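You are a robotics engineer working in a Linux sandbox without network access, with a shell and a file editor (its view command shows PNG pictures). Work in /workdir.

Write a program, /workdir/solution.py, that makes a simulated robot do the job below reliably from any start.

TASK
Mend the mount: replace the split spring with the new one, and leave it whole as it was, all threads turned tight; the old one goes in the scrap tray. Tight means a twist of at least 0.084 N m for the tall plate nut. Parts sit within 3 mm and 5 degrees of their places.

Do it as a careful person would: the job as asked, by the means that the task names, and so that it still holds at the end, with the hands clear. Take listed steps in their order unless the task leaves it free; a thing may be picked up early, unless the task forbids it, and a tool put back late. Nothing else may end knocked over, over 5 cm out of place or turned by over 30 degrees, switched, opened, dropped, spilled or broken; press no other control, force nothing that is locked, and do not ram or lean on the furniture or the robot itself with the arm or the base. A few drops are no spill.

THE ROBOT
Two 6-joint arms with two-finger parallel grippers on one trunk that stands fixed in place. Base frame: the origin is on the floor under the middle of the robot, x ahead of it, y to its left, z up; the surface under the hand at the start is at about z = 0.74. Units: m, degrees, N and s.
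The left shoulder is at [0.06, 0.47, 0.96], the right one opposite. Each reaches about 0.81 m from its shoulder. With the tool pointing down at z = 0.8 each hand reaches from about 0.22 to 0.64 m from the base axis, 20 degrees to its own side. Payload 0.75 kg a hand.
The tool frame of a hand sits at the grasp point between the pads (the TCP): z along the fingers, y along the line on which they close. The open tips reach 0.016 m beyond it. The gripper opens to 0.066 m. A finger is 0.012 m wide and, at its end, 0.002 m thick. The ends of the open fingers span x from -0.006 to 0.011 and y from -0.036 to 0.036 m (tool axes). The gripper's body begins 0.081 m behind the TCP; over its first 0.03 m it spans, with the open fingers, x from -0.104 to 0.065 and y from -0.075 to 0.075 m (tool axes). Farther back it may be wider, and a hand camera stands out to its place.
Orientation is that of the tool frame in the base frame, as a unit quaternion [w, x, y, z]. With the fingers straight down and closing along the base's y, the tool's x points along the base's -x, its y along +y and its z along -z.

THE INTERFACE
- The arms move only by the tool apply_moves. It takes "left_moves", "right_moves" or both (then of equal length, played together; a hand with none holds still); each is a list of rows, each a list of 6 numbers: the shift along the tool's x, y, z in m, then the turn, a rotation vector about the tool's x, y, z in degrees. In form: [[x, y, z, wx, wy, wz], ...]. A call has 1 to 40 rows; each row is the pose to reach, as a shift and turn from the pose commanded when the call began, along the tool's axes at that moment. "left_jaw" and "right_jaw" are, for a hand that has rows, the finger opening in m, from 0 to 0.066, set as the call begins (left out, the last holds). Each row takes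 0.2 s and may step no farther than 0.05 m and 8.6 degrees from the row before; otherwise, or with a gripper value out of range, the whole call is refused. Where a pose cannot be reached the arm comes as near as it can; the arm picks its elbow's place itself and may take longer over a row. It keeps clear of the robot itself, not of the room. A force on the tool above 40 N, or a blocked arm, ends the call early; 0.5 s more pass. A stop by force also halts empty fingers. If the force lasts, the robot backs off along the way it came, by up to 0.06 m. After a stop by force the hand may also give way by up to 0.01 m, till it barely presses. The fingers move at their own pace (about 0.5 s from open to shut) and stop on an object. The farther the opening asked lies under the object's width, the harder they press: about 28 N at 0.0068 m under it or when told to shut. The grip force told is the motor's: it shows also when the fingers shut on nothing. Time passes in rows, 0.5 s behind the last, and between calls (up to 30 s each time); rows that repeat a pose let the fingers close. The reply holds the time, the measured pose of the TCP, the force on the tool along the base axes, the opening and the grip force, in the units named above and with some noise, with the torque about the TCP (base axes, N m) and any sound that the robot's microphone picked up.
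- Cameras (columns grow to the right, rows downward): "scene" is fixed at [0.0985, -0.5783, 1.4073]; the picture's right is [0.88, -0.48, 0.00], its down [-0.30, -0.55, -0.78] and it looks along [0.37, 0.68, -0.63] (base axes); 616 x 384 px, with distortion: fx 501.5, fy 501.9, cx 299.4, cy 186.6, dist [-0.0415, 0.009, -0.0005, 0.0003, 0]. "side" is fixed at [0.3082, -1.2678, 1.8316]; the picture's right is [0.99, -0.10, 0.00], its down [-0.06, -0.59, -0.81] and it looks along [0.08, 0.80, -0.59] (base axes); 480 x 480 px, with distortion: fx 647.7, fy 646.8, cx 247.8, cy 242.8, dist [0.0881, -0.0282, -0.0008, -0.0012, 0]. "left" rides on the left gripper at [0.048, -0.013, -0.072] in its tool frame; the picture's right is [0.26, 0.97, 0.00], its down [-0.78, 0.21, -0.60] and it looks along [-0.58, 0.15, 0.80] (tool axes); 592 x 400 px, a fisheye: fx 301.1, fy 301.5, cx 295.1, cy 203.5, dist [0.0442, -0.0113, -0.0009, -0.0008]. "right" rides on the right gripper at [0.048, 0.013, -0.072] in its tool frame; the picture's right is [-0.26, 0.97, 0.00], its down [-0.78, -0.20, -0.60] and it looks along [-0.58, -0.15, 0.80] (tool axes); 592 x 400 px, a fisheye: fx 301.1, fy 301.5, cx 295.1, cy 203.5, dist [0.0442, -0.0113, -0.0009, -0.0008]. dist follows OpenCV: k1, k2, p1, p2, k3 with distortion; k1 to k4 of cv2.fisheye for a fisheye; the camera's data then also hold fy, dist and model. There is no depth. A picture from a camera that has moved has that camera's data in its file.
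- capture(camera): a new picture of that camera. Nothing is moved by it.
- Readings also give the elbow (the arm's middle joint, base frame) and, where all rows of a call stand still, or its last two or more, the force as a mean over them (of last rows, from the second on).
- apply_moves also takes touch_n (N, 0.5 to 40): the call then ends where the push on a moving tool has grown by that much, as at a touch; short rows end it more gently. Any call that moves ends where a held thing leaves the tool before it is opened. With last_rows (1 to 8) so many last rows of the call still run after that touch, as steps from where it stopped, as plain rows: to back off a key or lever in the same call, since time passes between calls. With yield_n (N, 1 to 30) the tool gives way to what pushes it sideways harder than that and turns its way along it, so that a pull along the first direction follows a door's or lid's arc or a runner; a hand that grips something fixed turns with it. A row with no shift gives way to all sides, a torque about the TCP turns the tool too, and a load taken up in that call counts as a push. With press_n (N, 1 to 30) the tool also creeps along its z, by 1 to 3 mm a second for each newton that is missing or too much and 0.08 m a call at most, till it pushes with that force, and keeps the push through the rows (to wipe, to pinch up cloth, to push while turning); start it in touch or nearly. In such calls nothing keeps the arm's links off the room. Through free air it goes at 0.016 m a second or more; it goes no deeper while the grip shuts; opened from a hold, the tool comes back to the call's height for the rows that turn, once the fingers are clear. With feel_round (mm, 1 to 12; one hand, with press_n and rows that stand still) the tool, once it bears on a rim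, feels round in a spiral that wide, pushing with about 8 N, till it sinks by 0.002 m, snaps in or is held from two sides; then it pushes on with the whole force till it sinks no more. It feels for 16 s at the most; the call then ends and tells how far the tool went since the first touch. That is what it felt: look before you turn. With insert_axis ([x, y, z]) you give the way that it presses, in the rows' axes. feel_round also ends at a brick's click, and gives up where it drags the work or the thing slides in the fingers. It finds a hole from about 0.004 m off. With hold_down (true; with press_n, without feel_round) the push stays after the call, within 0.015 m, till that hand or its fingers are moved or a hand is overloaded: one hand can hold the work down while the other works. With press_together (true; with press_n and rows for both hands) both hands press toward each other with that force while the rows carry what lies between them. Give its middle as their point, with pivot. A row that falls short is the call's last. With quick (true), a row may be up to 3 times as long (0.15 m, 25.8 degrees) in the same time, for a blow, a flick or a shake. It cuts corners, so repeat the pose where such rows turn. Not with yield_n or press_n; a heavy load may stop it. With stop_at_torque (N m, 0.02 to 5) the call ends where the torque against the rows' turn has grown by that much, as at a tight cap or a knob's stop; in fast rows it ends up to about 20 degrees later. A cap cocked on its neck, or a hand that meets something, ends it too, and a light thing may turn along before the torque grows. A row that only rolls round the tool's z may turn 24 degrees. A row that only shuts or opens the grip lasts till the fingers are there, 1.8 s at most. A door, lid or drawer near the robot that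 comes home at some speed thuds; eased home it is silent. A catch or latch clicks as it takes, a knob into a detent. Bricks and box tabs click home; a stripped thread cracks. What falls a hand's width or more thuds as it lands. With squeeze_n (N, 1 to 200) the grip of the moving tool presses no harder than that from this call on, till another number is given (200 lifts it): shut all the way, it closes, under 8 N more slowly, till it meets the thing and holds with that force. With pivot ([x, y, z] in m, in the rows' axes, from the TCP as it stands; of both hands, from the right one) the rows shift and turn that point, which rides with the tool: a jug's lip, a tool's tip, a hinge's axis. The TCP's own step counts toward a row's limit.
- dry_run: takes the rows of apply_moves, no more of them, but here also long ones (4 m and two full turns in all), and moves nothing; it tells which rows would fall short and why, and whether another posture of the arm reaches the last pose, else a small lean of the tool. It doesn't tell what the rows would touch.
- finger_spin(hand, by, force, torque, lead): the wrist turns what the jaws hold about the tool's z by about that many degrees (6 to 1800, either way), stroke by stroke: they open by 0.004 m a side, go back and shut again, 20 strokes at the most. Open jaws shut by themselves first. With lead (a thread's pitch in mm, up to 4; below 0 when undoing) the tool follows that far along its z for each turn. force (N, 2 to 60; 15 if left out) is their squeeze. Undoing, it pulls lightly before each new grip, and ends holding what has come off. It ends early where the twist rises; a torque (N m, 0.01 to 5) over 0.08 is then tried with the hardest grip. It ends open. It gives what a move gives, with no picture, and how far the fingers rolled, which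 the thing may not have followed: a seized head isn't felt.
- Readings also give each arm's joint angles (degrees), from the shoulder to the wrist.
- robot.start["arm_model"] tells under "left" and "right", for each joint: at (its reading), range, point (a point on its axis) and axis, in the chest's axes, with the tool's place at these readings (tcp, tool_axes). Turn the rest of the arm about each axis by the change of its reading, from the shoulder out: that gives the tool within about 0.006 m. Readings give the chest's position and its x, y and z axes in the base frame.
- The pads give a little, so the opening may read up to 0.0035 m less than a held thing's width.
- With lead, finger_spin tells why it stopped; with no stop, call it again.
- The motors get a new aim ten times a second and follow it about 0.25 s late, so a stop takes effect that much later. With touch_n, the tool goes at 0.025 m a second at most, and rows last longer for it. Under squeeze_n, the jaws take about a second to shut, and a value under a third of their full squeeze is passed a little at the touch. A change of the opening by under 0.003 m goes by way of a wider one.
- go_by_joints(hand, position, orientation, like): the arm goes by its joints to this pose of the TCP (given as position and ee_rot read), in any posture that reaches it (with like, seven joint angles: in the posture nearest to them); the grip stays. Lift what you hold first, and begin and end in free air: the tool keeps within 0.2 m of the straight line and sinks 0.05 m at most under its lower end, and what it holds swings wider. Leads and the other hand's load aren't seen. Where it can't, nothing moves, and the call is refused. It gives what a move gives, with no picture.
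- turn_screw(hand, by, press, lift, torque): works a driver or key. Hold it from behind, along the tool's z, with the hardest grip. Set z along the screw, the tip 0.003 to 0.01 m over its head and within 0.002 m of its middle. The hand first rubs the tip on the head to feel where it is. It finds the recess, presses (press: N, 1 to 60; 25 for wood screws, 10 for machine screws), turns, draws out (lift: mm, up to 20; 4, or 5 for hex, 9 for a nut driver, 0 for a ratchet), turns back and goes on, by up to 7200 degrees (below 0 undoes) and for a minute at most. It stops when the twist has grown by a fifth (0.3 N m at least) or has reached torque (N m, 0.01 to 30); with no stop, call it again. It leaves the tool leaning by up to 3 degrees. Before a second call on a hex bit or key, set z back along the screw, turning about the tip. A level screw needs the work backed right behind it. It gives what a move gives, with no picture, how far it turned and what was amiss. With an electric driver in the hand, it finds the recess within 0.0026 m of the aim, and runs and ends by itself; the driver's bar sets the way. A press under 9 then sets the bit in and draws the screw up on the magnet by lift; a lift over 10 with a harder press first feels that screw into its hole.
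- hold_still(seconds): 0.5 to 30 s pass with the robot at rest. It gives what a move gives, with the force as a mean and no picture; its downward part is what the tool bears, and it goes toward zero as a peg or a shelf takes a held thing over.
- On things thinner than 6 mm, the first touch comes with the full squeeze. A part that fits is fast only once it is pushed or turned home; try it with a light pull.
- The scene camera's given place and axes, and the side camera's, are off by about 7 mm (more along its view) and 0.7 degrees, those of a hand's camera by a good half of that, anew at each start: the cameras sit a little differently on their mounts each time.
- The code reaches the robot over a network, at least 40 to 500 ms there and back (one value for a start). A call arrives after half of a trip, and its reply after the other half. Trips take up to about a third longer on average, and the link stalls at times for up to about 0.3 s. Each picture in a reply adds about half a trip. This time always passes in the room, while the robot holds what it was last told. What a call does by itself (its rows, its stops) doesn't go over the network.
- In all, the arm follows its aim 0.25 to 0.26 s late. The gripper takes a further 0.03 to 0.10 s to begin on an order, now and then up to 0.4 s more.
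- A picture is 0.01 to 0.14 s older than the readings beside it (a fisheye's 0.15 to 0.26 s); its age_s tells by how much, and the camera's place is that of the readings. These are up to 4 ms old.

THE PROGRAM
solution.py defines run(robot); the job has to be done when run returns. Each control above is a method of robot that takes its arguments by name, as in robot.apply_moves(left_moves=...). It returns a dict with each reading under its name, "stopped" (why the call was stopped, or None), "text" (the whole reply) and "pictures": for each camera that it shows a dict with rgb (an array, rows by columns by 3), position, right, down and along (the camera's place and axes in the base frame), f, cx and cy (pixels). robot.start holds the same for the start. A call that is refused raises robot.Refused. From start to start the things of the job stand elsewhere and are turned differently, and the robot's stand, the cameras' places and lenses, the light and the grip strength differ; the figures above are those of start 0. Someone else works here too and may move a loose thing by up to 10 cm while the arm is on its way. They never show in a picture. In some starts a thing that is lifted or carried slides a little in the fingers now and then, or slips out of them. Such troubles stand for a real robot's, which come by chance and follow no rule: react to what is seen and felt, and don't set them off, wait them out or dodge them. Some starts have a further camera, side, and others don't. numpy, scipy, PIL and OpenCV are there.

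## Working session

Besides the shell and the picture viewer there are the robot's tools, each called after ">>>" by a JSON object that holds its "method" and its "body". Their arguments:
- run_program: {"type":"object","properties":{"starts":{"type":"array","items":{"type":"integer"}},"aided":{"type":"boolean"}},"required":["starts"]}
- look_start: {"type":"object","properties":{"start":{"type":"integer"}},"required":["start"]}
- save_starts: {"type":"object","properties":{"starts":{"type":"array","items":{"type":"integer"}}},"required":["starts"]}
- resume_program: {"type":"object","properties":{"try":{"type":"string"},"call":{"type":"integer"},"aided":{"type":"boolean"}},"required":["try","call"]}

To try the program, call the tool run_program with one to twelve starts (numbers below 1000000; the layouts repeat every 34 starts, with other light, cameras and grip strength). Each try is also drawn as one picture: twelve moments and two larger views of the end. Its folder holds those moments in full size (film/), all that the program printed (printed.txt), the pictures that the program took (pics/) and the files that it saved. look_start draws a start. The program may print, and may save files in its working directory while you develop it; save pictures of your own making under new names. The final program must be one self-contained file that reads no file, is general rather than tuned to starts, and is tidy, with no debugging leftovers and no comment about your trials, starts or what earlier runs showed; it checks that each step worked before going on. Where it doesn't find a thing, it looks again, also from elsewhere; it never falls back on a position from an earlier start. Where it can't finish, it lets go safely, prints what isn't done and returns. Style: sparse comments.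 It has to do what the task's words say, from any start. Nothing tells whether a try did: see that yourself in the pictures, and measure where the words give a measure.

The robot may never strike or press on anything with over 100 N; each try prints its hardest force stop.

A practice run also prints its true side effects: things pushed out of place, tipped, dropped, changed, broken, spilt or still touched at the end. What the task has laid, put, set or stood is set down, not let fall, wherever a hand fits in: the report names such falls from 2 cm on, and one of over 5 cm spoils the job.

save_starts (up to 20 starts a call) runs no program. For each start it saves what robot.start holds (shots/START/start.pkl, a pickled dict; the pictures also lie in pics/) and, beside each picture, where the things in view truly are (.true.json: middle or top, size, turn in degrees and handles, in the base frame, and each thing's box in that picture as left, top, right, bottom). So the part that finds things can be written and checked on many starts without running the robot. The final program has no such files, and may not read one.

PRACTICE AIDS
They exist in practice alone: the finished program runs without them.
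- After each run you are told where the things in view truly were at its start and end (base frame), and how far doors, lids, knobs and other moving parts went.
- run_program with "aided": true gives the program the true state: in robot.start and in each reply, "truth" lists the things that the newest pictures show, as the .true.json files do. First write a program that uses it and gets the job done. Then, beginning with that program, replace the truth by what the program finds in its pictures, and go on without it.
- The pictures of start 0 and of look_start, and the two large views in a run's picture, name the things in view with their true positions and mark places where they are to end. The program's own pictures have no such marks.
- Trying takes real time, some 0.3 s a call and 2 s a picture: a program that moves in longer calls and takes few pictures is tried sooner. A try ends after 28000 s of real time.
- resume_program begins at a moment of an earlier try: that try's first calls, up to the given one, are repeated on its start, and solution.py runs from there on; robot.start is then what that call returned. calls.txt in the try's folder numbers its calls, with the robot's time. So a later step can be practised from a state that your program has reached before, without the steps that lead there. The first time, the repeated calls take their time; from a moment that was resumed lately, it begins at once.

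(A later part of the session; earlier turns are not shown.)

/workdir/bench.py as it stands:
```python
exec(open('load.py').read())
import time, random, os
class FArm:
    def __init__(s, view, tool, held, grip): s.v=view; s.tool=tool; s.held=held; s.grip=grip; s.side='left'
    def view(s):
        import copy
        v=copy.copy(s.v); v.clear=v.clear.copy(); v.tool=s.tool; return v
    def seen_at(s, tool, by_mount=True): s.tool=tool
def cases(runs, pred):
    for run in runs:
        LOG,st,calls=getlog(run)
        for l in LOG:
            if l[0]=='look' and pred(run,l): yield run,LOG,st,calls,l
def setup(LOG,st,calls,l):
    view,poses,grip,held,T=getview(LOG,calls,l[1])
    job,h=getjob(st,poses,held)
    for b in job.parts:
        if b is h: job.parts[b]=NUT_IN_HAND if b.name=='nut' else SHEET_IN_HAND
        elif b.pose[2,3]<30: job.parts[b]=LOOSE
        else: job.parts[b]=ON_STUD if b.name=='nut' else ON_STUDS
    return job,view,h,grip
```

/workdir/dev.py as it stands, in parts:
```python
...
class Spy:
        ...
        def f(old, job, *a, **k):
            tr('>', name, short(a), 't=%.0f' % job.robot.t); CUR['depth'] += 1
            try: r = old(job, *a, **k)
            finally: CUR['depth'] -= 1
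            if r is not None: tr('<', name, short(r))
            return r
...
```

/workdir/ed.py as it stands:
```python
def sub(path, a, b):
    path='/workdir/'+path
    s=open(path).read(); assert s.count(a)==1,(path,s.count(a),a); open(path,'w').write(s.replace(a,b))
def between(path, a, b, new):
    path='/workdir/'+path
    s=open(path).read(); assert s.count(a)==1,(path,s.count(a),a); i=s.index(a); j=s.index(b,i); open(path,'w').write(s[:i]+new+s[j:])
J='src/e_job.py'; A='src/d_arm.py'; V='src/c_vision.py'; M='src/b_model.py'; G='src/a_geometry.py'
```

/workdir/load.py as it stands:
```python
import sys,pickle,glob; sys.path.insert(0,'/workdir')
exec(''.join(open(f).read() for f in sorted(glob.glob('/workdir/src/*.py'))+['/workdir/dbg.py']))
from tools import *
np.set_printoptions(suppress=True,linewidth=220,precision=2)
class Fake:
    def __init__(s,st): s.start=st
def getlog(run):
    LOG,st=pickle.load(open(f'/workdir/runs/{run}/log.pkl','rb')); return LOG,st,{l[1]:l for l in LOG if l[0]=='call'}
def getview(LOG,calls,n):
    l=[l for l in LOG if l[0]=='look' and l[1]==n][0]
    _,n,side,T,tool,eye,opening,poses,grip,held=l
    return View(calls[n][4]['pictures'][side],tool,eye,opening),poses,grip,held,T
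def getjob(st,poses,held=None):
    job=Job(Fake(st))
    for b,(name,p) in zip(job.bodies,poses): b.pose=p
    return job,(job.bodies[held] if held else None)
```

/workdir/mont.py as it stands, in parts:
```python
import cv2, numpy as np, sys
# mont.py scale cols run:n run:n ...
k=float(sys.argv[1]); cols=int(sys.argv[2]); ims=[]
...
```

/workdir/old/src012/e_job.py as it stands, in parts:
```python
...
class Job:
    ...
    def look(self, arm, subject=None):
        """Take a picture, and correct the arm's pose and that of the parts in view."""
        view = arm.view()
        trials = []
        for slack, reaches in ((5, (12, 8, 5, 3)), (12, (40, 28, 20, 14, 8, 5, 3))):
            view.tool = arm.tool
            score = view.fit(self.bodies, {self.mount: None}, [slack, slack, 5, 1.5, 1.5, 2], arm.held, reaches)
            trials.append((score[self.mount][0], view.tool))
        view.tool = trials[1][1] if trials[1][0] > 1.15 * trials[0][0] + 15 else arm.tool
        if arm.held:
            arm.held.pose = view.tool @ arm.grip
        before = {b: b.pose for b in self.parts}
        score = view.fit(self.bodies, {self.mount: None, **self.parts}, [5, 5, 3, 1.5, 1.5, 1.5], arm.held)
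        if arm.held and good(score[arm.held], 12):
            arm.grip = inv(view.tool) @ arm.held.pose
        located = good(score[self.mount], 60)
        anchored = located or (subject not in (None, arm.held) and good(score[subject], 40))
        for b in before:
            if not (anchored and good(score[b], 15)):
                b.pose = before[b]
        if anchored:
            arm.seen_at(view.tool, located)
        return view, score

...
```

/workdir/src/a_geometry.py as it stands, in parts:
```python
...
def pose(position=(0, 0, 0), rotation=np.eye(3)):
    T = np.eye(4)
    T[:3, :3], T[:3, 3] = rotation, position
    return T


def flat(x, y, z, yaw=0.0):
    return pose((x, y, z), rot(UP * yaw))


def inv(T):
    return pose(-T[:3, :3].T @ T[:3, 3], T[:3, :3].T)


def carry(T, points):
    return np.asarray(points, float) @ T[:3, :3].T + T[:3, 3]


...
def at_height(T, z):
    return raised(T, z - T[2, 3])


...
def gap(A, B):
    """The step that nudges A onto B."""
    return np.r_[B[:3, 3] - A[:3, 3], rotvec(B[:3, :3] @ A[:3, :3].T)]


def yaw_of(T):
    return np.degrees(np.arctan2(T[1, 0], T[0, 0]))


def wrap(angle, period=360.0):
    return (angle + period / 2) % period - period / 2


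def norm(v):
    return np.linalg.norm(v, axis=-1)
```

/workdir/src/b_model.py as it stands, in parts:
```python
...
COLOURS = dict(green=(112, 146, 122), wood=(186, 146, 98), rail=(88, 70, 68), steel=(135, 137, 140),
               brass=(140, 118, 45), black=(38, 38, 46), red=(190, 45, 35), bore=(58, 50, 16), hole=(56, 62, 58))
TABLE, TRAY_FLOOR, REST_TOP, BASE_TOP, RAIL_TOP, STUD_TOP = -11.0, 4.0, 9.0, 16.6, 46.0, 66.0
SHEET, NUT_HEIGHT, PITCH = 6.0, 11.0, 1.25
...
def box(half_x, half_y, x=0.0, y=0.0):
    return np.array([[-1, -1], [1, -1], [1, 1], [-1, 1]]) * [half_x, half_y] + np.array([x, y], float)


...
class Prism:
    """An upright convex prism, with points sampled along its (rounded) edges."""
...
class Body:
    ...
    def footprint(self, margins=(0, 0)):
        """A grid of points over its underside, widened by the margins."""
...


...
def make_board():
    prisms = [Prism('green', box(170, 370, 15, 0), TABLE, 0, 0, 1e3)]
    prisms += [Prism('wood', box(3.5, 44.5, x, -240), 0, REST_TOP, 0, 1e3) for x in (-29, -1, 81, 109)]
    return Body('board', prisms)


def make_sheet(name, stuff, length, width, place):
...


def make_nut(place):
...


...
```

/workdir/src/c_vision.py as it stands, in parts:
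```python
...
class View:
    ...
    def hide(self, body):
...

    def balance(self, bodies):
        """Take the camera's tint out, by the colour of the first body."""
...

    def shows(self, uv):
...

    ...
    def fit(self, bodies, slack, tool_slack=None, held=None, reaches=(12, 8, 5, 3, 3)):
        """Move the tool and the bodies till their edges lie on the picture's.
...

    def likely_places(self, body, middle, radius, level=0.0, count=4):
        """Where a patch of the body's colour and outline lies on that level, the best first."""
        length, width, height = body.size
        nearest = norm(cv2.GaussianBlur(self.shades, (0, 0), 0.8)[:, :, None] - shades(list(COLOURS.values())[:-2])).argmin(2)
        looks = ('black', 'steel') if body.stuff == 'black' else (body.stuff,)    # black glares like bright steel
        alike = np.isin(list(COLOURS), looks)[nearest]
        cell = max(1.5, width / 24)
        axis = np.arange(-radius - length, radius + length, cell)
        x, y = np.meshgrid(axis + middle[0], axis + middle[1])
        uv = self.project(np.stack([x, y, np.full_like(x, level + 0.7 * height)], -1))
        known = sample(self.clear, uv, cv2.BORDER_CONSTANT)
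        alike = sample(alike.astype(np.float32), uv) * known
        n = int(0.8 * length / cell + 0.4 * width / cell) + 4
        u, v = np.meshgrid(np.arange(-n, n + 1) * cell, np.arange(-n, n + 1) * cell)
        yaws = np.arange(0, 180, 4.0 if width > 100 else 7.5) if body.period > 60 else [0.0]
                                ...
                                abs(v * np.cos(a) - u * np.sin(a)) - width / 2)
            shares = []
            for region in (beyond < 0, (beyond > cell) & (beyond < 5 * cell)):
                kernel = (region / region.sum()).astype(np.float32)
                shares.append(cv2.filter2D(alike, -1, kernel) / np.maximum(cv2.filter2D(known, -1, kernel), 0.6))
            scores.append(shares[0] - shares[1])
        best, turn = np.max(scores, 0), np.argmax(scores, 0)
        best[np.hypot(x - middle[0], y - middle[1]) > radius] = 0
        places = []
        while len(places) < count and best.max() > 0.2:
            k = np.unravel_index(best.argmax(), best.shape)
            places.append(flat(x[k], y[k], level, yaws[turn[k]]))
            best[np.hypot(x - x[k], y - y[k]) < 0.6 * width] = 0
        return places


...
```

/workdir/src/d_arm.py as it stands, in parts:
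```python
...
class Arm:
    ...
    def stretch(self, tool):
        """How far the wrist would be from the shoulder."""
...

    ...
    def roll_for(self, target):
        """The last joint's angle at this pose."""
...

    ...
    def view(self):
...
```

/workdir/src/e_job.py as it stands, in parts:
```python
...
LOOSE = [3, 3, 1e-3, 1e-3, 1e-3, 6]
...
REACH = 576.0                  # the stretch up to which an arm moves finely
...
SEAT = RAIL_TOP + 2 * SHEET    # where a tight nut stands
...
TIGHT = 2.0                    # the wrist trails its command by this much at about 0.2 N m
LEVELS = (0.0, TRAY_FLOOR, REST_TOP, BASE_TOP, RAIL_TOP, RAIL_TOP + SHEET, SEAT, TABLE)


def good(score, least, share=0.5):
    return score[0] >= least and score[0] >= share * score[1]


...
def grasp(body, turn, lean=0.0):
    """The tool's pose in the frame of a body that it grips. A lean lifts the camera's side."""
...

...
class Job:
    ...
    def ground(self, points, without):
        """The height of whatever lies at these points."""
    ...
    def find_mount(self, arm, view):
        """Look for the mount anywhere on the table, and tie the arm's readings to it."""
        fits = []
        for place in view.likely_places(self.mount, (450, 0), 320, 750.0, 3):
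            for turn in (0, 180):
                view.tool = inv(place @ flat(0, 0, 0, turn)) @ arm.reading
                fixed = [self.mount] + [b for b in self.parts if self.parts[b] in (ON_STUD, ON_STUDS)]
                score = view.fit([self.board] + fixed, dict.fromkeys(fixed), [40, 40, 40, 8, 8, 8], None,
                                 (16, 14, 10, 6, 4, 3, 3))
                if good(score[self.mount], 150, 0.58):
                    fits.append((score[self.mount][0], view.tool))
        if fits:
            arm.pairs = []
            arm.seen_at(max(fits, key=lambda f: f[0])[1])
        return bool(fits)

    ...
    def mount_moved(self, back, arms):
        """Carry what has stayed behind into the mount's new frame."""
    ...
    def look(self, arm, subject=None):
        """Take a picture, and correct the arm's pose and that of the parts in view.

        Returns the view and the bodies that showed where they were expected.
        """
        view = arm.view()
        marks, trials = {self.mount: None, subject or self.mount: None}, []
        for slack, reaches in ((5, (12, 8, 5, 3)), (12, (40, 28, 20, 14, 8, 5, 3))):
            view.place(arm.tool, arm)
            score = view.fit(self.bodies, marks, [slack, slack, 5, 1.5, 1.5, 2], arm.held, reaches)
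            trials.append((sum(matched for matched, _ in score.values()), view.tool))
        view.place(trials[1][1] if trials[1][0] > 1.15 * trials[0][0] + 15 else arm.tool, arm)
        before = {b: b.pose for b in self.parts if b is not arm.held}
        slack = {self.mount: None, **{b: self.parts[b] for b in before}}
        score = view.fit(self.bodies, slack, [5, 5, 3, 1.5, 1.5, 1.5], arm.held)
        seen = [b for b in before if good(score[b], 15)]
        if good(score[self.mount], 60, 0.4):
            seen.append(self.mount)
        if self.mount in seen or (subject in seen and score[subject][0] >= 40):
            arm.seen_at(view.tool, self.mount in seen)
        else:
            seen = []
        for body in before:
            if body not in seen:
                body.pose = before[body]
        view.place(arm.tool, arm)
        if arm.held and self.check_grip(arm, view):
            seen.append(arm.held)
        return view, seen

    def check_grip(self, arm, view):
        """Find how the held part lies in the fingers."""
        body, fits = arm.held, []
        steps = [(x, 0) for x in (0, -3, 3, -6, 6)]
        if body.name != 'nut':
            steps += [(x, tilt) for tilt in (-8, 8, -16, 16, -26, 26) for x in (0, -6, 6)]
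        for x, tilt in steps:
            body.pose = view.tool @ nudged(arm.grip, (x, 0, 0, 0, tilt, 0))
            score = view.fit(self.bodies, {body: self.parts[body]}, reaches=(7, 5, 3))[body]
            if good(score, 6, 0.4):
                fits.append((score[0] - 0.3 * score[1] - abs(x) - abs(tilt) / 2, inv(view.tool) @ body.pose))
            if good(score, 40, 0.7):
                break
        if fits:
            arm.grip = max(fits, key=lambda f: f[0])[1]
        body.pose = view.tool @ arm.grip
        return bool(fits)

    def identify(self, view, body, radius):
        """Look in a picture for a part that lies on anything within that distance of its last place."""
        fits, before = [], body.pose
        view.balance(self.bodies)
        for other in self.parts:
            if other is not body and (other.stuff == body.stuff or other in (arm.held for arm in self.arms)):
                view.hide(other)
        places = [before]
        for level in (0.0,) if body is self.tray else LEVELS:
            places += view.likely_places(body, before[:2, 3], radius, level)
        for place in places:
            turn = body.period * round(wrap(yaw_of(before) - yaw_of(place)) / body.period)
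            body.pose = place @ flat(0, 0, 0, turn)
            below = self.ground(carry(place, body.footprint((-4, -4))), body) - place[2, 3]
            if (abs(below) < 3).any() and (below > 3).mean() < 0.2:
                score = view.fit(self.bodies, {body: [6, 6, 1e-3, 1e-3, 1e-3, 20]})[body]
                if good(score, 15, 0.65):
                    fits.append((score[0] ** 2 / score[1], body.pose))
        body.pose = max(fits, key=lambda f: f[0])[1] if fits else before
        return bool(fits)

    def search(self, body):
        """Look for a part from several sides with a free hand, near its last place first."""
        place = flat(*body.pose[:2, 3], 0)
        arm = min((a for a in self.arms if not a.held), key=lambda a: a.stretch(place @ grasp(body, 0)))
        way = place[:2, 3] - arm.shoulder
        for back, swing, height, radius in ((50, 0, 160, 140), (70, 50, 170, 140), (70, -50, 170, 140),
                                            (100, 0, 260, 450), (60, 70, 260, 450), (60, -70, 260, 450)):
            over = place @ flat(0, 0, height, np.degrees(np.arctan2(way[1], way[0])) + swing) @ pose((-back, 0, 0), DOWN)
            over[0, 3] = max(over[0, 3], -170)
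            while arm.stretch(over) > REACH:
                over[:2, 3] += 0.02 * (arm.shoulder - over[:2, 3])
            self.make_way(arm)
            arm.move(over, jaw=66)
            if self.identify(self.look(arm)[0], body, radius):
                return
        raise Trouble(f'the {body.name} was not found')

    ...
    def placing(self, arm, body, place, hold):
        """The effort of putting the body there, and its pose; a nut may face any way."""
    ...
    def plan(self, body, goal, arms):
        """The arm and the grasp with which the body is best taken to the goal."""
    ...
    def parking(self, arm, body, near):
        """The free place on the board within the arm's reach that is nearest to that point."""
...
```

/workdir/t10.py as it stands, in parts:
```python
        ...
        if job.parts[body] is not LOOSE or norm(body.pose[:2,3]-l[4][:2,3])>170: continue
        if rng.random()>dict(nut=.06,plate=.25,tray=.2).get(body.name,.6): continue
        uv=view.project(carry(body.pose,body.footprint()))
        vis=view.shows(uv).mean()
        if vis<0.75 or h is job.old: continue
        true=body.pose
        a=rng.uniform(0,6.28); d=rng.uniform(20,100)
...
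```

View /workdir/tmp/a.jpg

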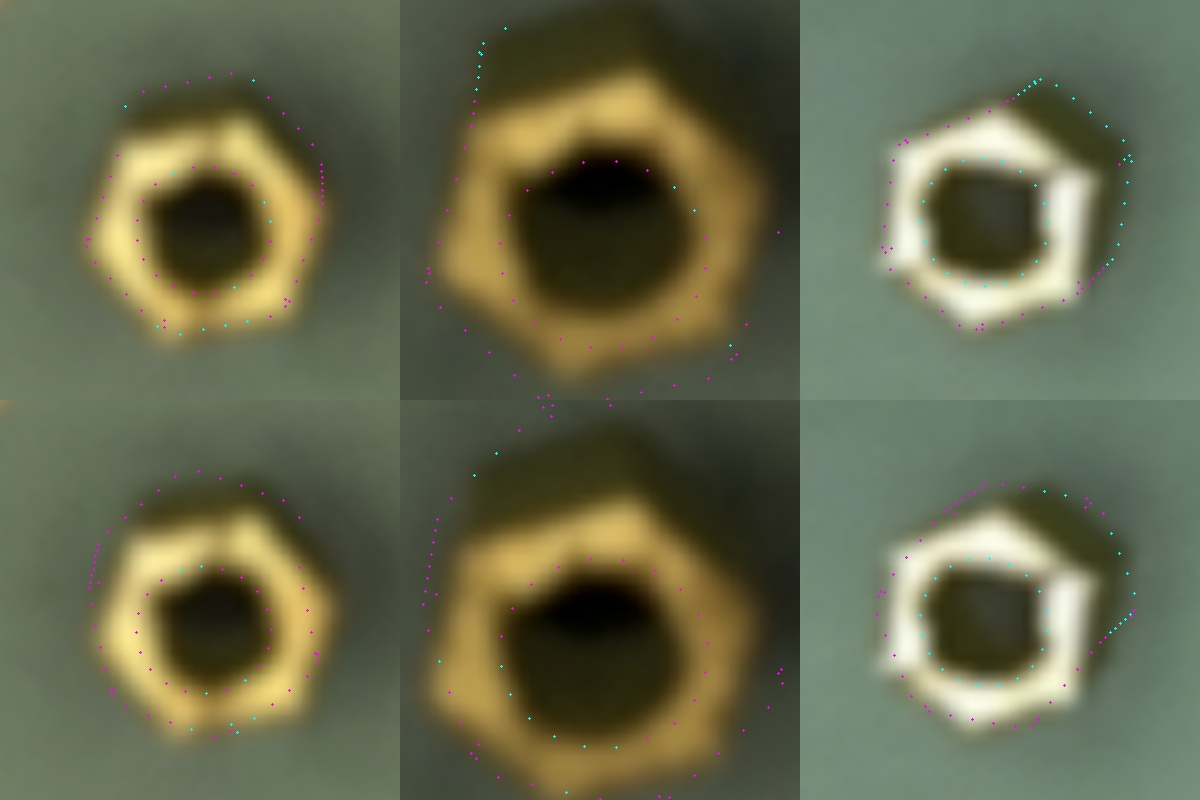

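```bash
cd /workdir; python - <<'E'
from ed import *
sub(V,'''    def likely_places(self, body, middle, radius, level=0.0, count=4):
        """Where a patch of the body's colour and outline lies on that level, the best first."""
''','''    def likely_places(self, body, middle, radius, level, support=None, count=4):
        """Where a patch of the body's outline lies on that level, the best first.

        The patch has the body's colour or, as metal glares, any but that of the given support.
        """
''')
sub(V,"""        looks = ('black', 'steel') if body.stuff == 'black' else (body.stuff,)    # black glares like bright steel
        alike = np.isin(list(COLOURS), looks)[nearest]
""","""        alike = np.array([stuff != support if support else stuff == body.stuff for stuff in COLOURS])[nearest]
""")
sub(J,"view.likely_places(self.mount, (450, 0), 320, 750.0, 3)","view.likely_places(self.mount, (450, 0), 320, 750.0, count=3)")
sub(J,"LEVELS = (0.0, TRAY_FLOOR, REST_TOP, BASE_TOP, RAIL_TOP, RAIL_TOP + SHEET, SEAT, TABLE)",
"""SUPPORTS = [(0.0, 'green'), (REST_TOP, 'green'), (TABLE, 'steel'), (TRAY_FLOOR, 'red'), (BASE_TOP, 'wood'), (RAIL_TOP, None),
            (RAIL_TOP + SHEET, None), (SEAT, None), (STUD_TOP, None)]""")
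sub(J,"""        for level in (0.0,) if body is self.tray else LEVELS:
            places += view.likely_places(body, before[:2, 3], radius, level)""","""        for level, support in [(0.0, None)] if body is self.tray else SUPPORTS:
            places += view.likely_places(body, before[:2, 3], radius, level, support)""")
sub(J,"if good(score, 15, 0.65):","if good(score, 15, 0.4 if place is before else 0.55):")
sub(J,"def good(score, least, share=0.5):","def good(score, least, share=0.4):")
sub(J,"good(score[self.mount], 60, 0.4)","good(score[self.mount], 60)")
sub(J,"good(score, 6, 0.4)","good(score, 6)")
E
sed -i 's/dict(nut=.06,plate=.25,tray=.2).get(body.name,.6)/dict(nut=.3,plate=.8,tray=.8).get(body.name,1)/; s/l\[1\]>362-(r\[-2:\]==.20.)\*40))/l[1]>362-(r[-2:]=="20")*40) and not (r[-2:]=="t1" and 596<l[1]<620))/' t10.py
OMP_NUM_THREADS=1 python t10.py 0 > tmp/o0 & OMP_NUM_THREADS=1 python t10.py 1 > tmp/o1; wait; cat tmp/o0 tmp/o1
```

```text
013_start1 259 nut [ -68.39 -137.83   -0.  ] unseen [ -54.26 -155.58   -0.  ] vis 0.81 t 3
013_start1 596 tray [ -5.15 280.96   0.  ] unseen [-34.75 301.25   0.  ] vis 0.96 t 2
013_start1 620 tray [ -6.  281.1  -0. ] unseen [-70.99 212.95  -0.  ] vis 0.89 t 2
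013_start1 687 tray [ -2.79 279.56  -0.  ] WRONG [116.53 275.4    0.  ] vis 0.78 t 1
013_start18 245 nut [-113.91   29.9    -0.  ] unseen [-144.26   75.08   -0.  ] vis 1.00 t 3
013_start18 353 nut [-114.31   29.64   -0.  ] unseen [-55.46 -39.11  -0.  ] vis 0.88 t 3
013_start23 236 nut [-116.77   73.84   -0.  ] unseen [-93.83  85.26  -0.  ] vis 1.00 t 2
013_start23 326 plate [-139.68  145.08   -0.  ] unseen [-167.73  137.67   -0.  ] vis 1.00 t 11
013_start23 381 tray [-25.24 249.05   0.  ] unseen [-23.44 155.96   0.  ] vis 0.84 t 1
013_start23 381 split spring [-27.59 251.59   4.  ] unseen [-40.72 210.1    4.  ] vis 0.93 t 8
013_start23 391 tray [-24.66 248.42   0.  ] unseen [-83.99 279.34   0.  ] vis 0.89 t 1
013_start23 391 split spring [-26.86 251.44   4.  ] unseen [-61.61 172.88   4.  ] vis 1.00 t 10
013_start23 391 plate [-141.29  223.29   -0.  ] unseen [-66.81 242.51  -0.  ] vis 1.00 t 9
013_start19 206 nut [-114.47   28.69   -0.  ] unseen [-132.46  -46.53   -0.  ] vis 1.00 t 2
013_start19 253 nut [-114.19   30.32   -0.  ] unseen [-178.19  -10.1    -0.  ] vis 1.00 t 2
new spring {'good': 3}
nut {'good': 28, 'unseen': 6}
plate {'good': 5, 'unseen': 2}
split spring {'good': 3, 'unseen': 2}
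tray {'unseen': 4, 'WRONG': 1, 'good': 1}
253.52697682380676
013_start20 312 plate [-138.58  141.4    -0.  ] unseen [-137.13  119.33   -0.  ] vis 1.00 t 12
new spring {'good': 1}
nut {'good': 16}
plate {'unseen': 1}
tray {'good': 2}
84.4603922367096
```

```bash
cd /workdir; cat > t13.py <<'E'
exec(open('bench.py').read())
for run,n,xy,prior in (('013_start23',326,(-139,145),(-167,137)),('013_start23',391,(-141,223),(-66,242)),('013_start20',312,(-138,141),(-137,119)),('013_start18',245,(-114,30),(-144,75)),('013_start23',236,(-116,74),(-93,85)),('013_start19',206,(-114,29),(-132,-46)),('013_start23',391,(-26,251.4),(-61,172))):
    LOG,st,calls=getlog(run)
    l=[l for l in LOG if l[0]=='look' and l[1]==n][0]
    job,view,h,grip=setup(LOG,st,calls,l)
    body=min([b for b in job.parts if b is not job.tray],key=lambda b: norm(b.pose[:2,3]-xy)); true=body.pose
    body.pose=flat(*prior,true[2,3],yaw_of(true))
    view.balance(job.bodies)
    for other in job.parts:
        if other is not body and (other.stuff==body.stuff or other is h): view.hide(other)
    print(run,n,body.name,true[:3,3])
    for place in view.likely_places(body,np.array(prior),140,true[2,3],'green' if true[2,3]<1 else 'red',count=8)+[true]:
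        body.pose=place
        below=job.ground(carry(place,body.footprint((-4,-4))),body)-place[2,3]
        sc=view.fit(job.bodies,{body:[6,6,1e-3,1e-3,1e-3,20]})[body]
        print('   ',place[:2,3].round(),round(yaw_of(place)),(abs(below) < 3).any() and (below > 3).mean() < 0.2,sc,body.pose[:2,3].round())
E
python t13.py
```

```text
013_start23 326 plate [-139.68  145.08   -0.  ]
    [-56. 100.] 0 False (19, 21) [-56. 100.]
    [-71. 218.] 0 False (0, 16) [-71. 218.]
    [-86. 221.] 0 False (0, 46) [-86. 221.]
    [-72.  82.] 90 False (0, 1) [-72.  82.]
    [-68. 170.] 0 False (0, 50) [-68. 170.]
    [-140.  144.] 90 True (88, 112) [-140.  145.]
    [-71. 100.] 0 False (22, 43) [-64. 100.]
    [-180.   65.] 0 False (9, 35) [-180.   65.]
    [-140.  145.] 91 True (88, 112) [-140.  145.]
013_start23 391 plate [-141.29  223.29   -0.  ]
    [-21. 328.] 7 False (0, 22) [-21. 328.]
    [-70. 293.] 0 False (0, 15) [-70. 293.]
    [-66. 160.] 0 False (0, 14) [-66. 160.]
    [-86. 296.] 0 False (0, 47) [-86. 296.]
    [ -6. 180.] 158 False (1, 45) [ -7. 181.]
    [ -6. 326.] 30 False (4, 30) [ -5. 322.]
    [-56. 102.] 0 False (20, 22) [-55. 103.]
    [-81. 168.] 120 False (0, 33) [-82. 169.]
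    [-141.  223.] 89 True (86, 112) [-141.  223.]
013_start20 312 plate [-138.58  141.4    -0.  ]
    [-58. 100.] 0 False (27, 30) [-57. 100.]
    [-68. 209.] 15 False (4, 16) [-65. 210.]
    [-65. 172.] 0 False (5, 54) [-65. 171.]
    [-72.  82.] 90 False (0, 1) [-72.  82.]
    [-83. 209.] 0 False (5, 50) [-79. 207.]
    [  1. 100.] 0 False (23, 25) [  1. 100.]
    [-82. 190.] 90 False (15, 43) [-82. 190.]
    [-138.  142.] 90 True (89, 112) [-139.  141.]
    [-139.  141.] 90 True (89, 112) [-139.  141.]
013_start18 245 nut [-113.91   29.9    -0.  ]
    [-77. 104.] 0 False (0, 0) [-77. 102.]
    [-76.  19.] 0 False (0, 0) [-76.  19.]
    [-70. 102.] 0 False (0, 0) [-70. 102.]
    [-78.  26.] 0 False (0, 0) [-78.  26.]
    [-90. 172.] 0 False (0, 4) [-90. 172.]
    [-160.  187.] 0 False (7, 26) [-159.  184.]
    [-62. 104.] 0 False (0, 0) [-61. 102.]
    [-71.  12.] 0 False (0, 0) [-71.  12.]
    [-114.   30.] 4 True (0, 0) [-114.   30.]
013_start23 236 nut [-116.77   73.84   -0.  ]
    [-76.  -2.] 0 False (0, 0) [-76.  -2.]
    [-78.   5.] 0 False (0, 0) [-78.   5.]
    [-76. -12.] 0 False (0, 0) [-76. -12.]
    [-156.  182.] 0 True (11, 29) [-155.  179.]
    [-76. 106.] 0 False (0, 0) [-76. 102.]
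    [-86. 167.] 0 False (0, 16) [-86. 167.]
    [-66. 106.] 0 False (0, 0) [-67. 103.]
    [-77. 166.] 0 False (0, 20) [-77. 166.]
    [-117.   74.] -59 True (0, 0) [-117.   74.]
013_start19 206 nut [-114.47   28.69   -0.  ]
    [-36.   6.] 0 False (0, 0) [-36.   6.]
    [-29.   2.] 0 False (0, 0) [-29.   2.]
    [-22.  -4.] 0 False (0, 0) [-22.  -4.]
    [-158.   92.] 0 True (10, 32) [-158.   91.]
    [-114.   30.] 0 True (51, 73) [-115.   29.]
    [-80.  54.] 0 False (4, 5) [-78.  53.]
    [-14. -10.] 0 False (0, 0) [-14. -10.]
    [-80.  63.] 0 False (7, 14) [-78.  61.]
    [-114.   29.] 3 True (49, 73) [-115.   29.]
013_start23 391 split spring [-26.86 251.44   4.  ]
    [ 17. 262.] 90 True (68, 144) [ 13. 262.]
    [-19. 204.] 0 True (46, 123) [-20. 203.]
    [-17. 293.] 0 True (50, 117) [-19. 295.]
    [ 17. 226.] 90 True (66, 141) [ 13. 235.]
    [ 14. 177.] 90 True (25, 76) [ 12. 177.]
    [-179.  247.] 90 False (11, 13) [-179.  247.]
    [-119.  267.] 112 True (3, 52) [-118.  267.]
    [-19. 240.] 0 True (29, 144) [-20. 238.]
    [-27. 251.] 89 True (144, 144) [-27. 251.]
```

```bash
cd /workdir; python - <<'E'
from ed import *
sub(V,'''    def likely_places(self, body, middle, radius, level, support=None, count=4):
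        """Where a patch of the body's outline lies on that level, the best first.

        The patch has the body's colour or, as metal glares, any but that of the given support.
        """
''','''    def likely_places(self, body, middle, radius, level, on_green=False):
        """Where a patch of the body's colour and outline lies on that level, the best first.

        Metal glares, so on the green board any other colour counts.
        """
''')
sub(V,"[stuff != support if support else stuff == body.stuff for stuff in COLOURS]","[stuff != 'green' if on_green else stuff == body.stuff for stuff in COLOURS]")
sub(V,"""        places = []
        while len(places) < count and best.max() > 0.2:
            k = np.unravel_index(best.argmax(), best.shape)
            places.append(flat(x[k], y[k], level, yaws[turn[k]]))
            best[np.hypot(x - x[k], y - y[k]) < 0.6 * width] = 0
        return places
""","""        while best.max() > 0.2:
            k = np.unravel_index(best.argmax(), best.shape)
            yield flat(x[k], y[k], level, yaws[turn[k]])
            best[np.hypot(x - x[k], y - y[k]) < 0.6 * width] = 0
""")
sub(G,"import cv2\n","from itertools import islice\n\nimport cv2\n")
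sub(J,"view.likely_places(self.mount, (450, 0), 320, 750.0, count=3)","islice(view.likely_places(self.mount, (450, 0), 320, 750.0), 3)")
between(J,"SUPPORTS = [","\n\n\ndef good","LEVELS = (0.0, REST_TOP, TABLE, TRAY_FLOOR, BASE_TOP, RAIL_TOP, RAIL_TOP + SHEET, SEAT, STUD_TOP)")
between(J,"    def identify(self","    def search(self",'''    def identify(self, view, body, radius):
        """Look in a picture for a part that lies on anything within that distance of its last place."""
        def borne(place):
            below = self.ground(carry(place, body.footprint((-4, -4))), body) - place[2, 3]
            return (abs(below) < 3).any() and (below > 3).mean() < 0.2

        view.balance(self.bodies)
        for other in self.parts:
            if other is not body and (other.stuff == body.stuff or other in (arm.held for arm in self.arms)):
                view.hide(other)
        before = body.pose
        fits, places = [], [before] if borne(before) else []
        for level in LEVELS:
            on_green = level in (0, REST_TOP) and body is not self.tray
            places += islice(filter(borne, view.likely_places(body, before[:2, 3], radius, level, on_green)), 6)
        for place in places:
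            body.pose = place @ flat(0, 0, 0, body.period * round(wrap(yaw_of(before) - yaw_of(place)) / body.period))
            score = view.fit(self.bodies, {body: [6, 6, 1e-3, 1e-3, 1e-3, 20]})[body]
            if good(score, 15, 0.4 if place is before else 0.55):
                fits.append((score[0] ** 2 / score[1], body.pose))
        body.pose = max(fits, key=lambda f: f[0])[1] if fits else before
        return bool(fits)

''')
sub(J,"        for level in LEVELS:\n","        for level in (0.0,) if body is self.tray else LEVELS:\n")
E
python - <<'E'
s=open('/workdir/t10.py').read()
s=s.replace("        if vis<0.75 or h is job.old: continue\n","        if vis<0.75 or h is job.old or (body is job.tray and job.old.pose[2,3]<10): continue\n        if h:\n            v=FArm(view,l[4],h,grip).view(); v.hide(h)\n            if v.shows(uv).mean()<.75: continue\n")
open('/workdir/t10.py','w').write(s)
E
OMP_NUM_THREADS=1 python t10.py 0 > tmp/o0 & OMP_NUM_THREADS=1 python t10.py 1 > tmp/o1; wait; cat tmp/o0 tmp/o1
```

```text
new spring {'good': 3}
nut {'good': 29}
plate {'good': 7}
split spring {'good': 5}
tray {'good': 1}
162.21262502670288
new spring {'good': 1}
nut {'good': 17}
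plate {'good': 1}
tray {'good': 1}
52.24913311004639
```

```bash
cd /workdir; cat > t14.py <<'E'
exec(open('bench.py').read())
rng=np.random.default_rng(int(sys.argv[1]))
runs=['013_start%d'%s for s in ((1,18,23),(6,13,25))[int(sys.argv[1])%2]]
res={}
t0=time.time()
for run,LOG,st,calls,l in cases(runs, lambda r,l: l[4][2,3]>105 and norm(gap(l[3],l[4]))>0.01 and l[9] is None and not (r[-2:]=="t1" and 595<l[1]<620)):
    job,view,h,grip=setup(LOG,st,calls,l)
    kind=rng.choice(['nut','nut','plate','spring'])
    place=flat(*(l[4][:2,3]+rng.normal(size=2)*20),0,rng.uniform(0,180))
    body=make_nut(place) if kind=='nut' else make_sheet('plate','steel',58,24,place) if kind=='plate' else make_sheet('ghost','black',123,58,place)
    job.parts[body]=LOOSE
    ok=job.identify(view,body,140)
    res.setdefault(kind,[]).append(ok)
    if ok: print(run,l[1],kind,body.pose[:3,3],view.fit(job.bodies,{body:LOOSE})[body],flush=True)
    if time.time()-t0>400: break
for k in res: print(k,sum(res[k]),len(res[k]))
E
OMP_NUM_THREADS=1 python t14.py 0 > tmp/o0 & OMP_NUM_THREADS=1 python t14.py 1 > tmp/o1; wait; cat tmp/o0 tmp/o1
```

```text
013_start1 24 spring [-154.75  -65.25    0.  ] (43, 52)
013_start1 75 plate [-34.84 -36.4   66.  ] (47, 63)
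013_start1 136 spring [-153.33   67.43    0.  ] (32, 47)
013_start18 207 plate [ 7.81 46.19 66.  ] (20, 28)
013_start18 374 plate [  2.32 -40.12  66.  ] (40, 66)
013_start18 436 plate [  6.96 -46.8   66.  ] (31, 53)
013_start18 519 nut [-155.68  -57.57    0.  ] (21, 34)
013_start18 589 spring [-176.71   70.61   -0.  ] (42, 45)
013_start23 381 nut [-157.96   60.2    -0.  ] (22, 44)
013_start23 435 nut [-158.46  -55.23   -0.  ] (20, 29)
spring 3 8
plate 4 12
nut 3 21
013_start6 20 plate [-42.6 -37.9  66. ] (39, 65)
013_start13 278 spring [-160.49  -15.82    0.  ] (30, 34)
013_start25 5 nut [-36.99  52.6   46.  ] (32, 37)
nut 1 13
plate 1 4
spring 1 3
```

```bash
cd /workdir; python - <<'E'
from ed import *
between(J,"    def identify(self","    def search(self",'''    def identify(self, view, body, radius):
        """Look in a picture for a part that lies on anything within that distance of its last place."""
        def borne(place):
            below = self.ground(carry(place, body.footprint((-4, -4))), body) - place[2, 3]
            return (abs(below) < 3).any() and (below > 3).mean() < 0.2

        def try_out(places, least, share):
            for place in islice(filter(borne, places), 6):
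                body.pose = place @ flat(0, 0, 0, body.period * round(wrap(yaw_of(before) - yaw_of(place)) / body.period))
                score = view.fit(self.bodies, {body: [6, 6, 1e-3, 1e-3, 1e-3, 20]})[body]
                if good(score, least, share):
                    fits.append((score[0] ** 2 / score[1], body.pose))

        before, fits = body.pose, []
        levels = (0.0,) if body is self.tray else LEVELS
        try_out([at_height(before, level) for level in levels], 15, 0.4)
        view.balance(self.bodies)
        for other in self.parts:
            if other is not body and (other.stuff == body.stuff or other in (arm.held for arm in self.arms)):
                view.hide(other)
        for level in levels:
            on_green = level in (0, REST_TOP) and body is not self.tray
            try_out(view.likely_places(body, before[:2, 3], radius, level, on_green), 35 if body.name == 'nut' else 60, 0.55)
        body.pose = max(fits, key=lambda f: f[0])[1] if fits else before
        return bool(fits)

''')
sub(M,"""    prisms = [Prism('green', box(170, 370, 15, 0), TABLE, 0, 0, 1e3)]
""","""    prisms = [Prism('green', box(170, 370, 15, 0), TABLE, 0, 0, 1e3),
              Prism('steel', box(240, 450, 50, 0), TABLE - 20, TABLE, 0, 1e3)]
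""")
E
OMP_NUM_THREADS=1 python t14.py 0 > tmp/o0 & OMP_NUM_THREADS=1 python t14.py 1 > tmp/o1; wait; cat tmp/o0 tmp/o1; OMP_NUM_THREADS=1 python t10.py 2 > tmp/o0 & OMP_NUM_THREADS=1 python t10.py 3 > tmp/o1; wait; cat tmp/o0 tmp/o1
```

```text
013_start18 589 spring [-25.84 194.57   9.  ] (69, 125)
spring 1 8
plate 0 12
nut 0 21
nut 0 13
plate 0 4
spring 0 3
013_start1 234 nut [-108.35  143.93   -0.  ] unseen [-119.63  215.64   -0.  ] vis 1.00 t 2
013_start19 353 plate [-135.78  140.55   -0.  ] unseen [-67.31  76.66  -0.  ] vis 1.00 t 9
new spring {'good': 3}
nut {'good': 32, 'unseen': 1}
plate {'good': 7, 'unseen': 1}
split spring {'good': 5}
183.11164331436157
013_start13 269 tray [ -1.11 233.13  -0.  ] unseen [-63.37 193.94  -0.  ] vis 0.83 t 1
new spring {'good': 1}
nut {'good': 24}
plate {'good': 1}
tray {'unseen': 1, 'good': 1}
68.13235425949097
```

```bash
cd /workdir; python - <<'E'
from ed import *
sub(J,"""            below = self.ground(carry(place, body.footprint((-4, -4))), body) - place[2, 3]
            return (abs(below) < 3).any() and (below > 3).mean() < 0.2
""","""            points = body.footprint((-2, -2))
            below = self.ground(carry(place, points), body) - place[2, 3]
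            rests = points[abs(below) < 3]
            return len(rests) and norm(rests.mean(0)) < body.size[1] / 5 and (below > 3).mean() < 0.2
""")
E
OMP_NUM_THREADS=1 python t10.py 2 > tmp/o0 & OMP_NUM_THREADS=1 python t10.py 3 > tmp/o1; wait; cat tmp/o0 tmp/o1
cat > t15.py <<'E'
exec(open('bench.py').read())
# parking simulation with the logged arms
for s,slide in ((3,(-30,-23)),(1,(-26,-22)),(6,(-16,-18)),(31,(-22,24)),(13,(-19,18)),(31,(-30,30)),(18,(0,0)),(20,(0,0)),(25,(0,0)),(33,(0,0))):
    LOG,st,calls=getlog(f'013_start{s}')
    job=Job(Fake(st))
    c={3:(445,20),1:(445,20),6:(445,20),31:(445,70),13:(445,70),18:(395,20),20:(395,70),25:(445,120),33:(395,120)}[s]
    for a in job.arms: a.anchor=(pose((*c,751)),np.eye(4))
    job.mount_moved(flat(-slide[0],-slide[1],0),job.arms)
    out=[]; t=time.time()
    for body in job.nuts+job.plates:
        arm=min(job.arms,key=lambda a:a.stretch(body.pose@grasp(body,0)))
        near=(-110,np.copysign(30 if body.name=='nut' else 140,arm.points[1,1]))
        try: p=job.parking(arm,body,near)
        except Trouble as e: out.append(str(e)); continue
        if body.name=='plate': 
            _,hold=job.plan(body,p,[arm])
        else: hold=grasp(body,0)
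        e,p=job.placing(arm,body,p,hold)
        body.pose=p; job.parts[body]=LOOSE
        q=inv(job.board.pose)@p
        out.append('%s%s(%d,%d,%d)e%d'%(arm.side[0],body.name[0],q[0,3],q[1,3],round(yaw_of(q@hold)),e))
    print(s,slide,' '.join(out),'%.0fs'%(time.time()-t))
    job.old.pose=job.tray.pose
    seat=flat(0,0,RAIL_TOP,90)
    arm,hold=job.plan(job.new,seat,job.arms)
    lean=np.degrees(np.arccos(-hold[2,2]))
    print('     new',arm.side,'lean %.0f'%lean,'stretch %.0f %.0f'%(arm.stretch(job.new.pose@hold),arm.stretch(seat@hold)),'roll %.0f'%arm.roll_for(seat@hold),end=' ')
    if arm.stretch(seat@hold)>REACH+20:
        p=job.parking(arm,job.new,(-110,-60)); job.new.pose=p
        print('roll %.0f'%arm.roll_for(p@hold),end=' ')
        arm,hold=job.plan(job.new,seat,job.arms)
        print('relay',p[:2,3],yaw_of(p),arm.side,'lean %.0f'%np.degrees(np.arccos(-hold[2,2])),'stretch %.0f %.0f'%(arm.stretch(job.new.pose@hold),arm.stretch(seat@hold)),'rolls %.0f %.0f'%(arm.roll_for(p@hold),arm.roll_for(seat@hold)),end='')
    print()
E
python t15.py
```

```text
013_start1 234 nut [-108.35  143.93   -0.  ] unseen [-119.63  215.64   -0.  ] vis 1.00 t 2
013_start1 316 new spring [ 129.31 -215.3     9.  ] unseen [ 119.36 -242.08    9.  ] vis 0.97 t 8
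013_start19 353 plate [-135.78  140.55   -0.  ] unseen [-67.31  76.66  -0.  ] vis 1.00 t 9
new spring {'unseen': 1, 'good': 2}
nut {'good': 32, 'unseen': 1}
plate {'good': 7, 'unseen': 1}
split spring {'good': 5}
210.1046440601349
013_start13 269 tray [ -1.11 233.13  -0.  ] unseen [-63.37 193.94  -0.  ] vis 0.83 t 1
new spring {'good': 1}
nut {'good': 24}
plate {'good': 1}
tray {'unseen': 1, 'good': 1}
72.58898591995239
3 (-30, -23) rn(-140,-50,180)e-2 rn(-140,-90,180)e-2 ln(-140,10,180)e-2 ln(-140,50,180)e-2 rp(-140,-180,-90)e-2 lp(-140,130,90)e-2 1s
     new right lean 6 stretch 530 569 roll 140 
1 (-26, -22) rn(-135,-50,180)e-2 rn(-135,-90,180)e-2 ln(-135,10,180)e-2 ln(-135,50,180)e-2 rp(-135,-170,-90)e-2 lp(-135,130,90)e-2 1s
     new right lean 6 stretch 530 572 roll 140 
6 (-16, -18) rn(-125,-50,180)e-2 rn(-125,-10,180)e-2 ln(-125,30,180)e-2 ln(-125,70,180)e-1 rp(-120,-160,180)e-1 lp(-120,130,180)e-1 1s
     new right lean 9 stretch 525 572 roll 138 
31 (-22, 24) ln(-130,50,180)e-2 ln(-130,90,180)e-2 ln(-130,10,180)e-2 ln(-130,130,180)e-1 lp(-135,190,90)e-2 lp(-135,270,90)e-2 4s
     new right lean 30 stretch 516 581 roll 131 
13 (-19, 18) ln(-130,50,180)e-2 ln(-130,10,180)e-2 ln(-130,90,180)e-2 ln(-130,-30,180)e-2 lp(-135,160,90)e-1 lp(-135,240,90)e-2 3s
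     new right lean 30 stretch 516 578 roll 130 
31 (-30, 30) ln(-140,60,180)e-2 ln(-140,20,180)e-2 ln(-140,100,180)e-2 ln(-140,-20,180)e-2 lp(-140,180,90)e-2 lp(-140,260,90)e-2 3s
     new right lean 30 stretch 516 581 roll 132 
18 (0, 0) rn(-110,-30,180)e-2 rn(-140,-50,180)e-2 ln(-110,30,180)e-2 ln(-140,10,180)e-2 rp(-110,-140,180)e-1 lp(-115,120,90)e-1 2s
     new right lean 6 stretch 485 575 roll 143 
20 (0, 0) ln(-110,30,180)e-2 ln(-140,10,180)e-2 ln(-140,50,180)e-2 ln(-110,-10,180)e-2 lp(-115,120,90)e-1 lp(-135,200,90)e-2 2s
     new right lean 21 stretch 483 570 roll 138 
25 (0, 0) ln(-110,30,180)e-2 ln(-140,10,180)e-2 ln(-140,50,180)e-2 ln(-110,-10,180)e-2 lp(-115,120,90)e-1 lp(-135,200,90)e-2 2s
     new right lean 9 stretch 573 676 roll 145 roll 138 relay [-110. -180.] 89.99999999999999 left lean 9 stretch 565 499 rolls -149 -125
33 (0, 0) ln(-110,30,180)e-2 ln(-140,10,180)e-2 ln(-140,50,180)e-2 ln(-110,-10,180)e-2 lp(-115,120,90)e-1 lp(-135,200,90)e-2 2s
     new right lean 30 stretch 493 586 roll 136 
```

```bash
cd /workdir && wc -l src/*.py && cat mk.sh && cat dbg.py && cat exp1.py
```

```text
   86 src/a_geometry.py
  121 src/b_model.py
  249 src/c_vision.py
  220 src/d_arm.py
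  634 src/e_job.py
 1310 total
#!/bin/bash
cd /workdir; cat src/*.py dbg.py dev.py "$@" > solution.py; python -c "import ast;ast.parse(open('solution.py').read())"
def overlay(view, bodies, wanted=None, k=2):
    im = cv2.resize(view.rgb.astype(np.uint8), None, fx=k, fy=k, interpolation=cv2.INTER_CUBIC)
    owner, points, uv, normals, contrast = view.outline(bodies, wanted or [b for b in bodies if b.name != 'board'])
    if len(uv):
        off, found = view.edge_offsets(uv, normals, contrast, 3)
        for u, o, f in zip(uv, off, found):
            cv2.circle(im, tuple(((u + .5) * k - .5).round().astype(int).tolist()), 1, (0, 255, 255) if f > .5 and abs(o) < .9 else (255, 0, 255), -1)
    return im
def experiment(robot):
    final_run(robot)
```

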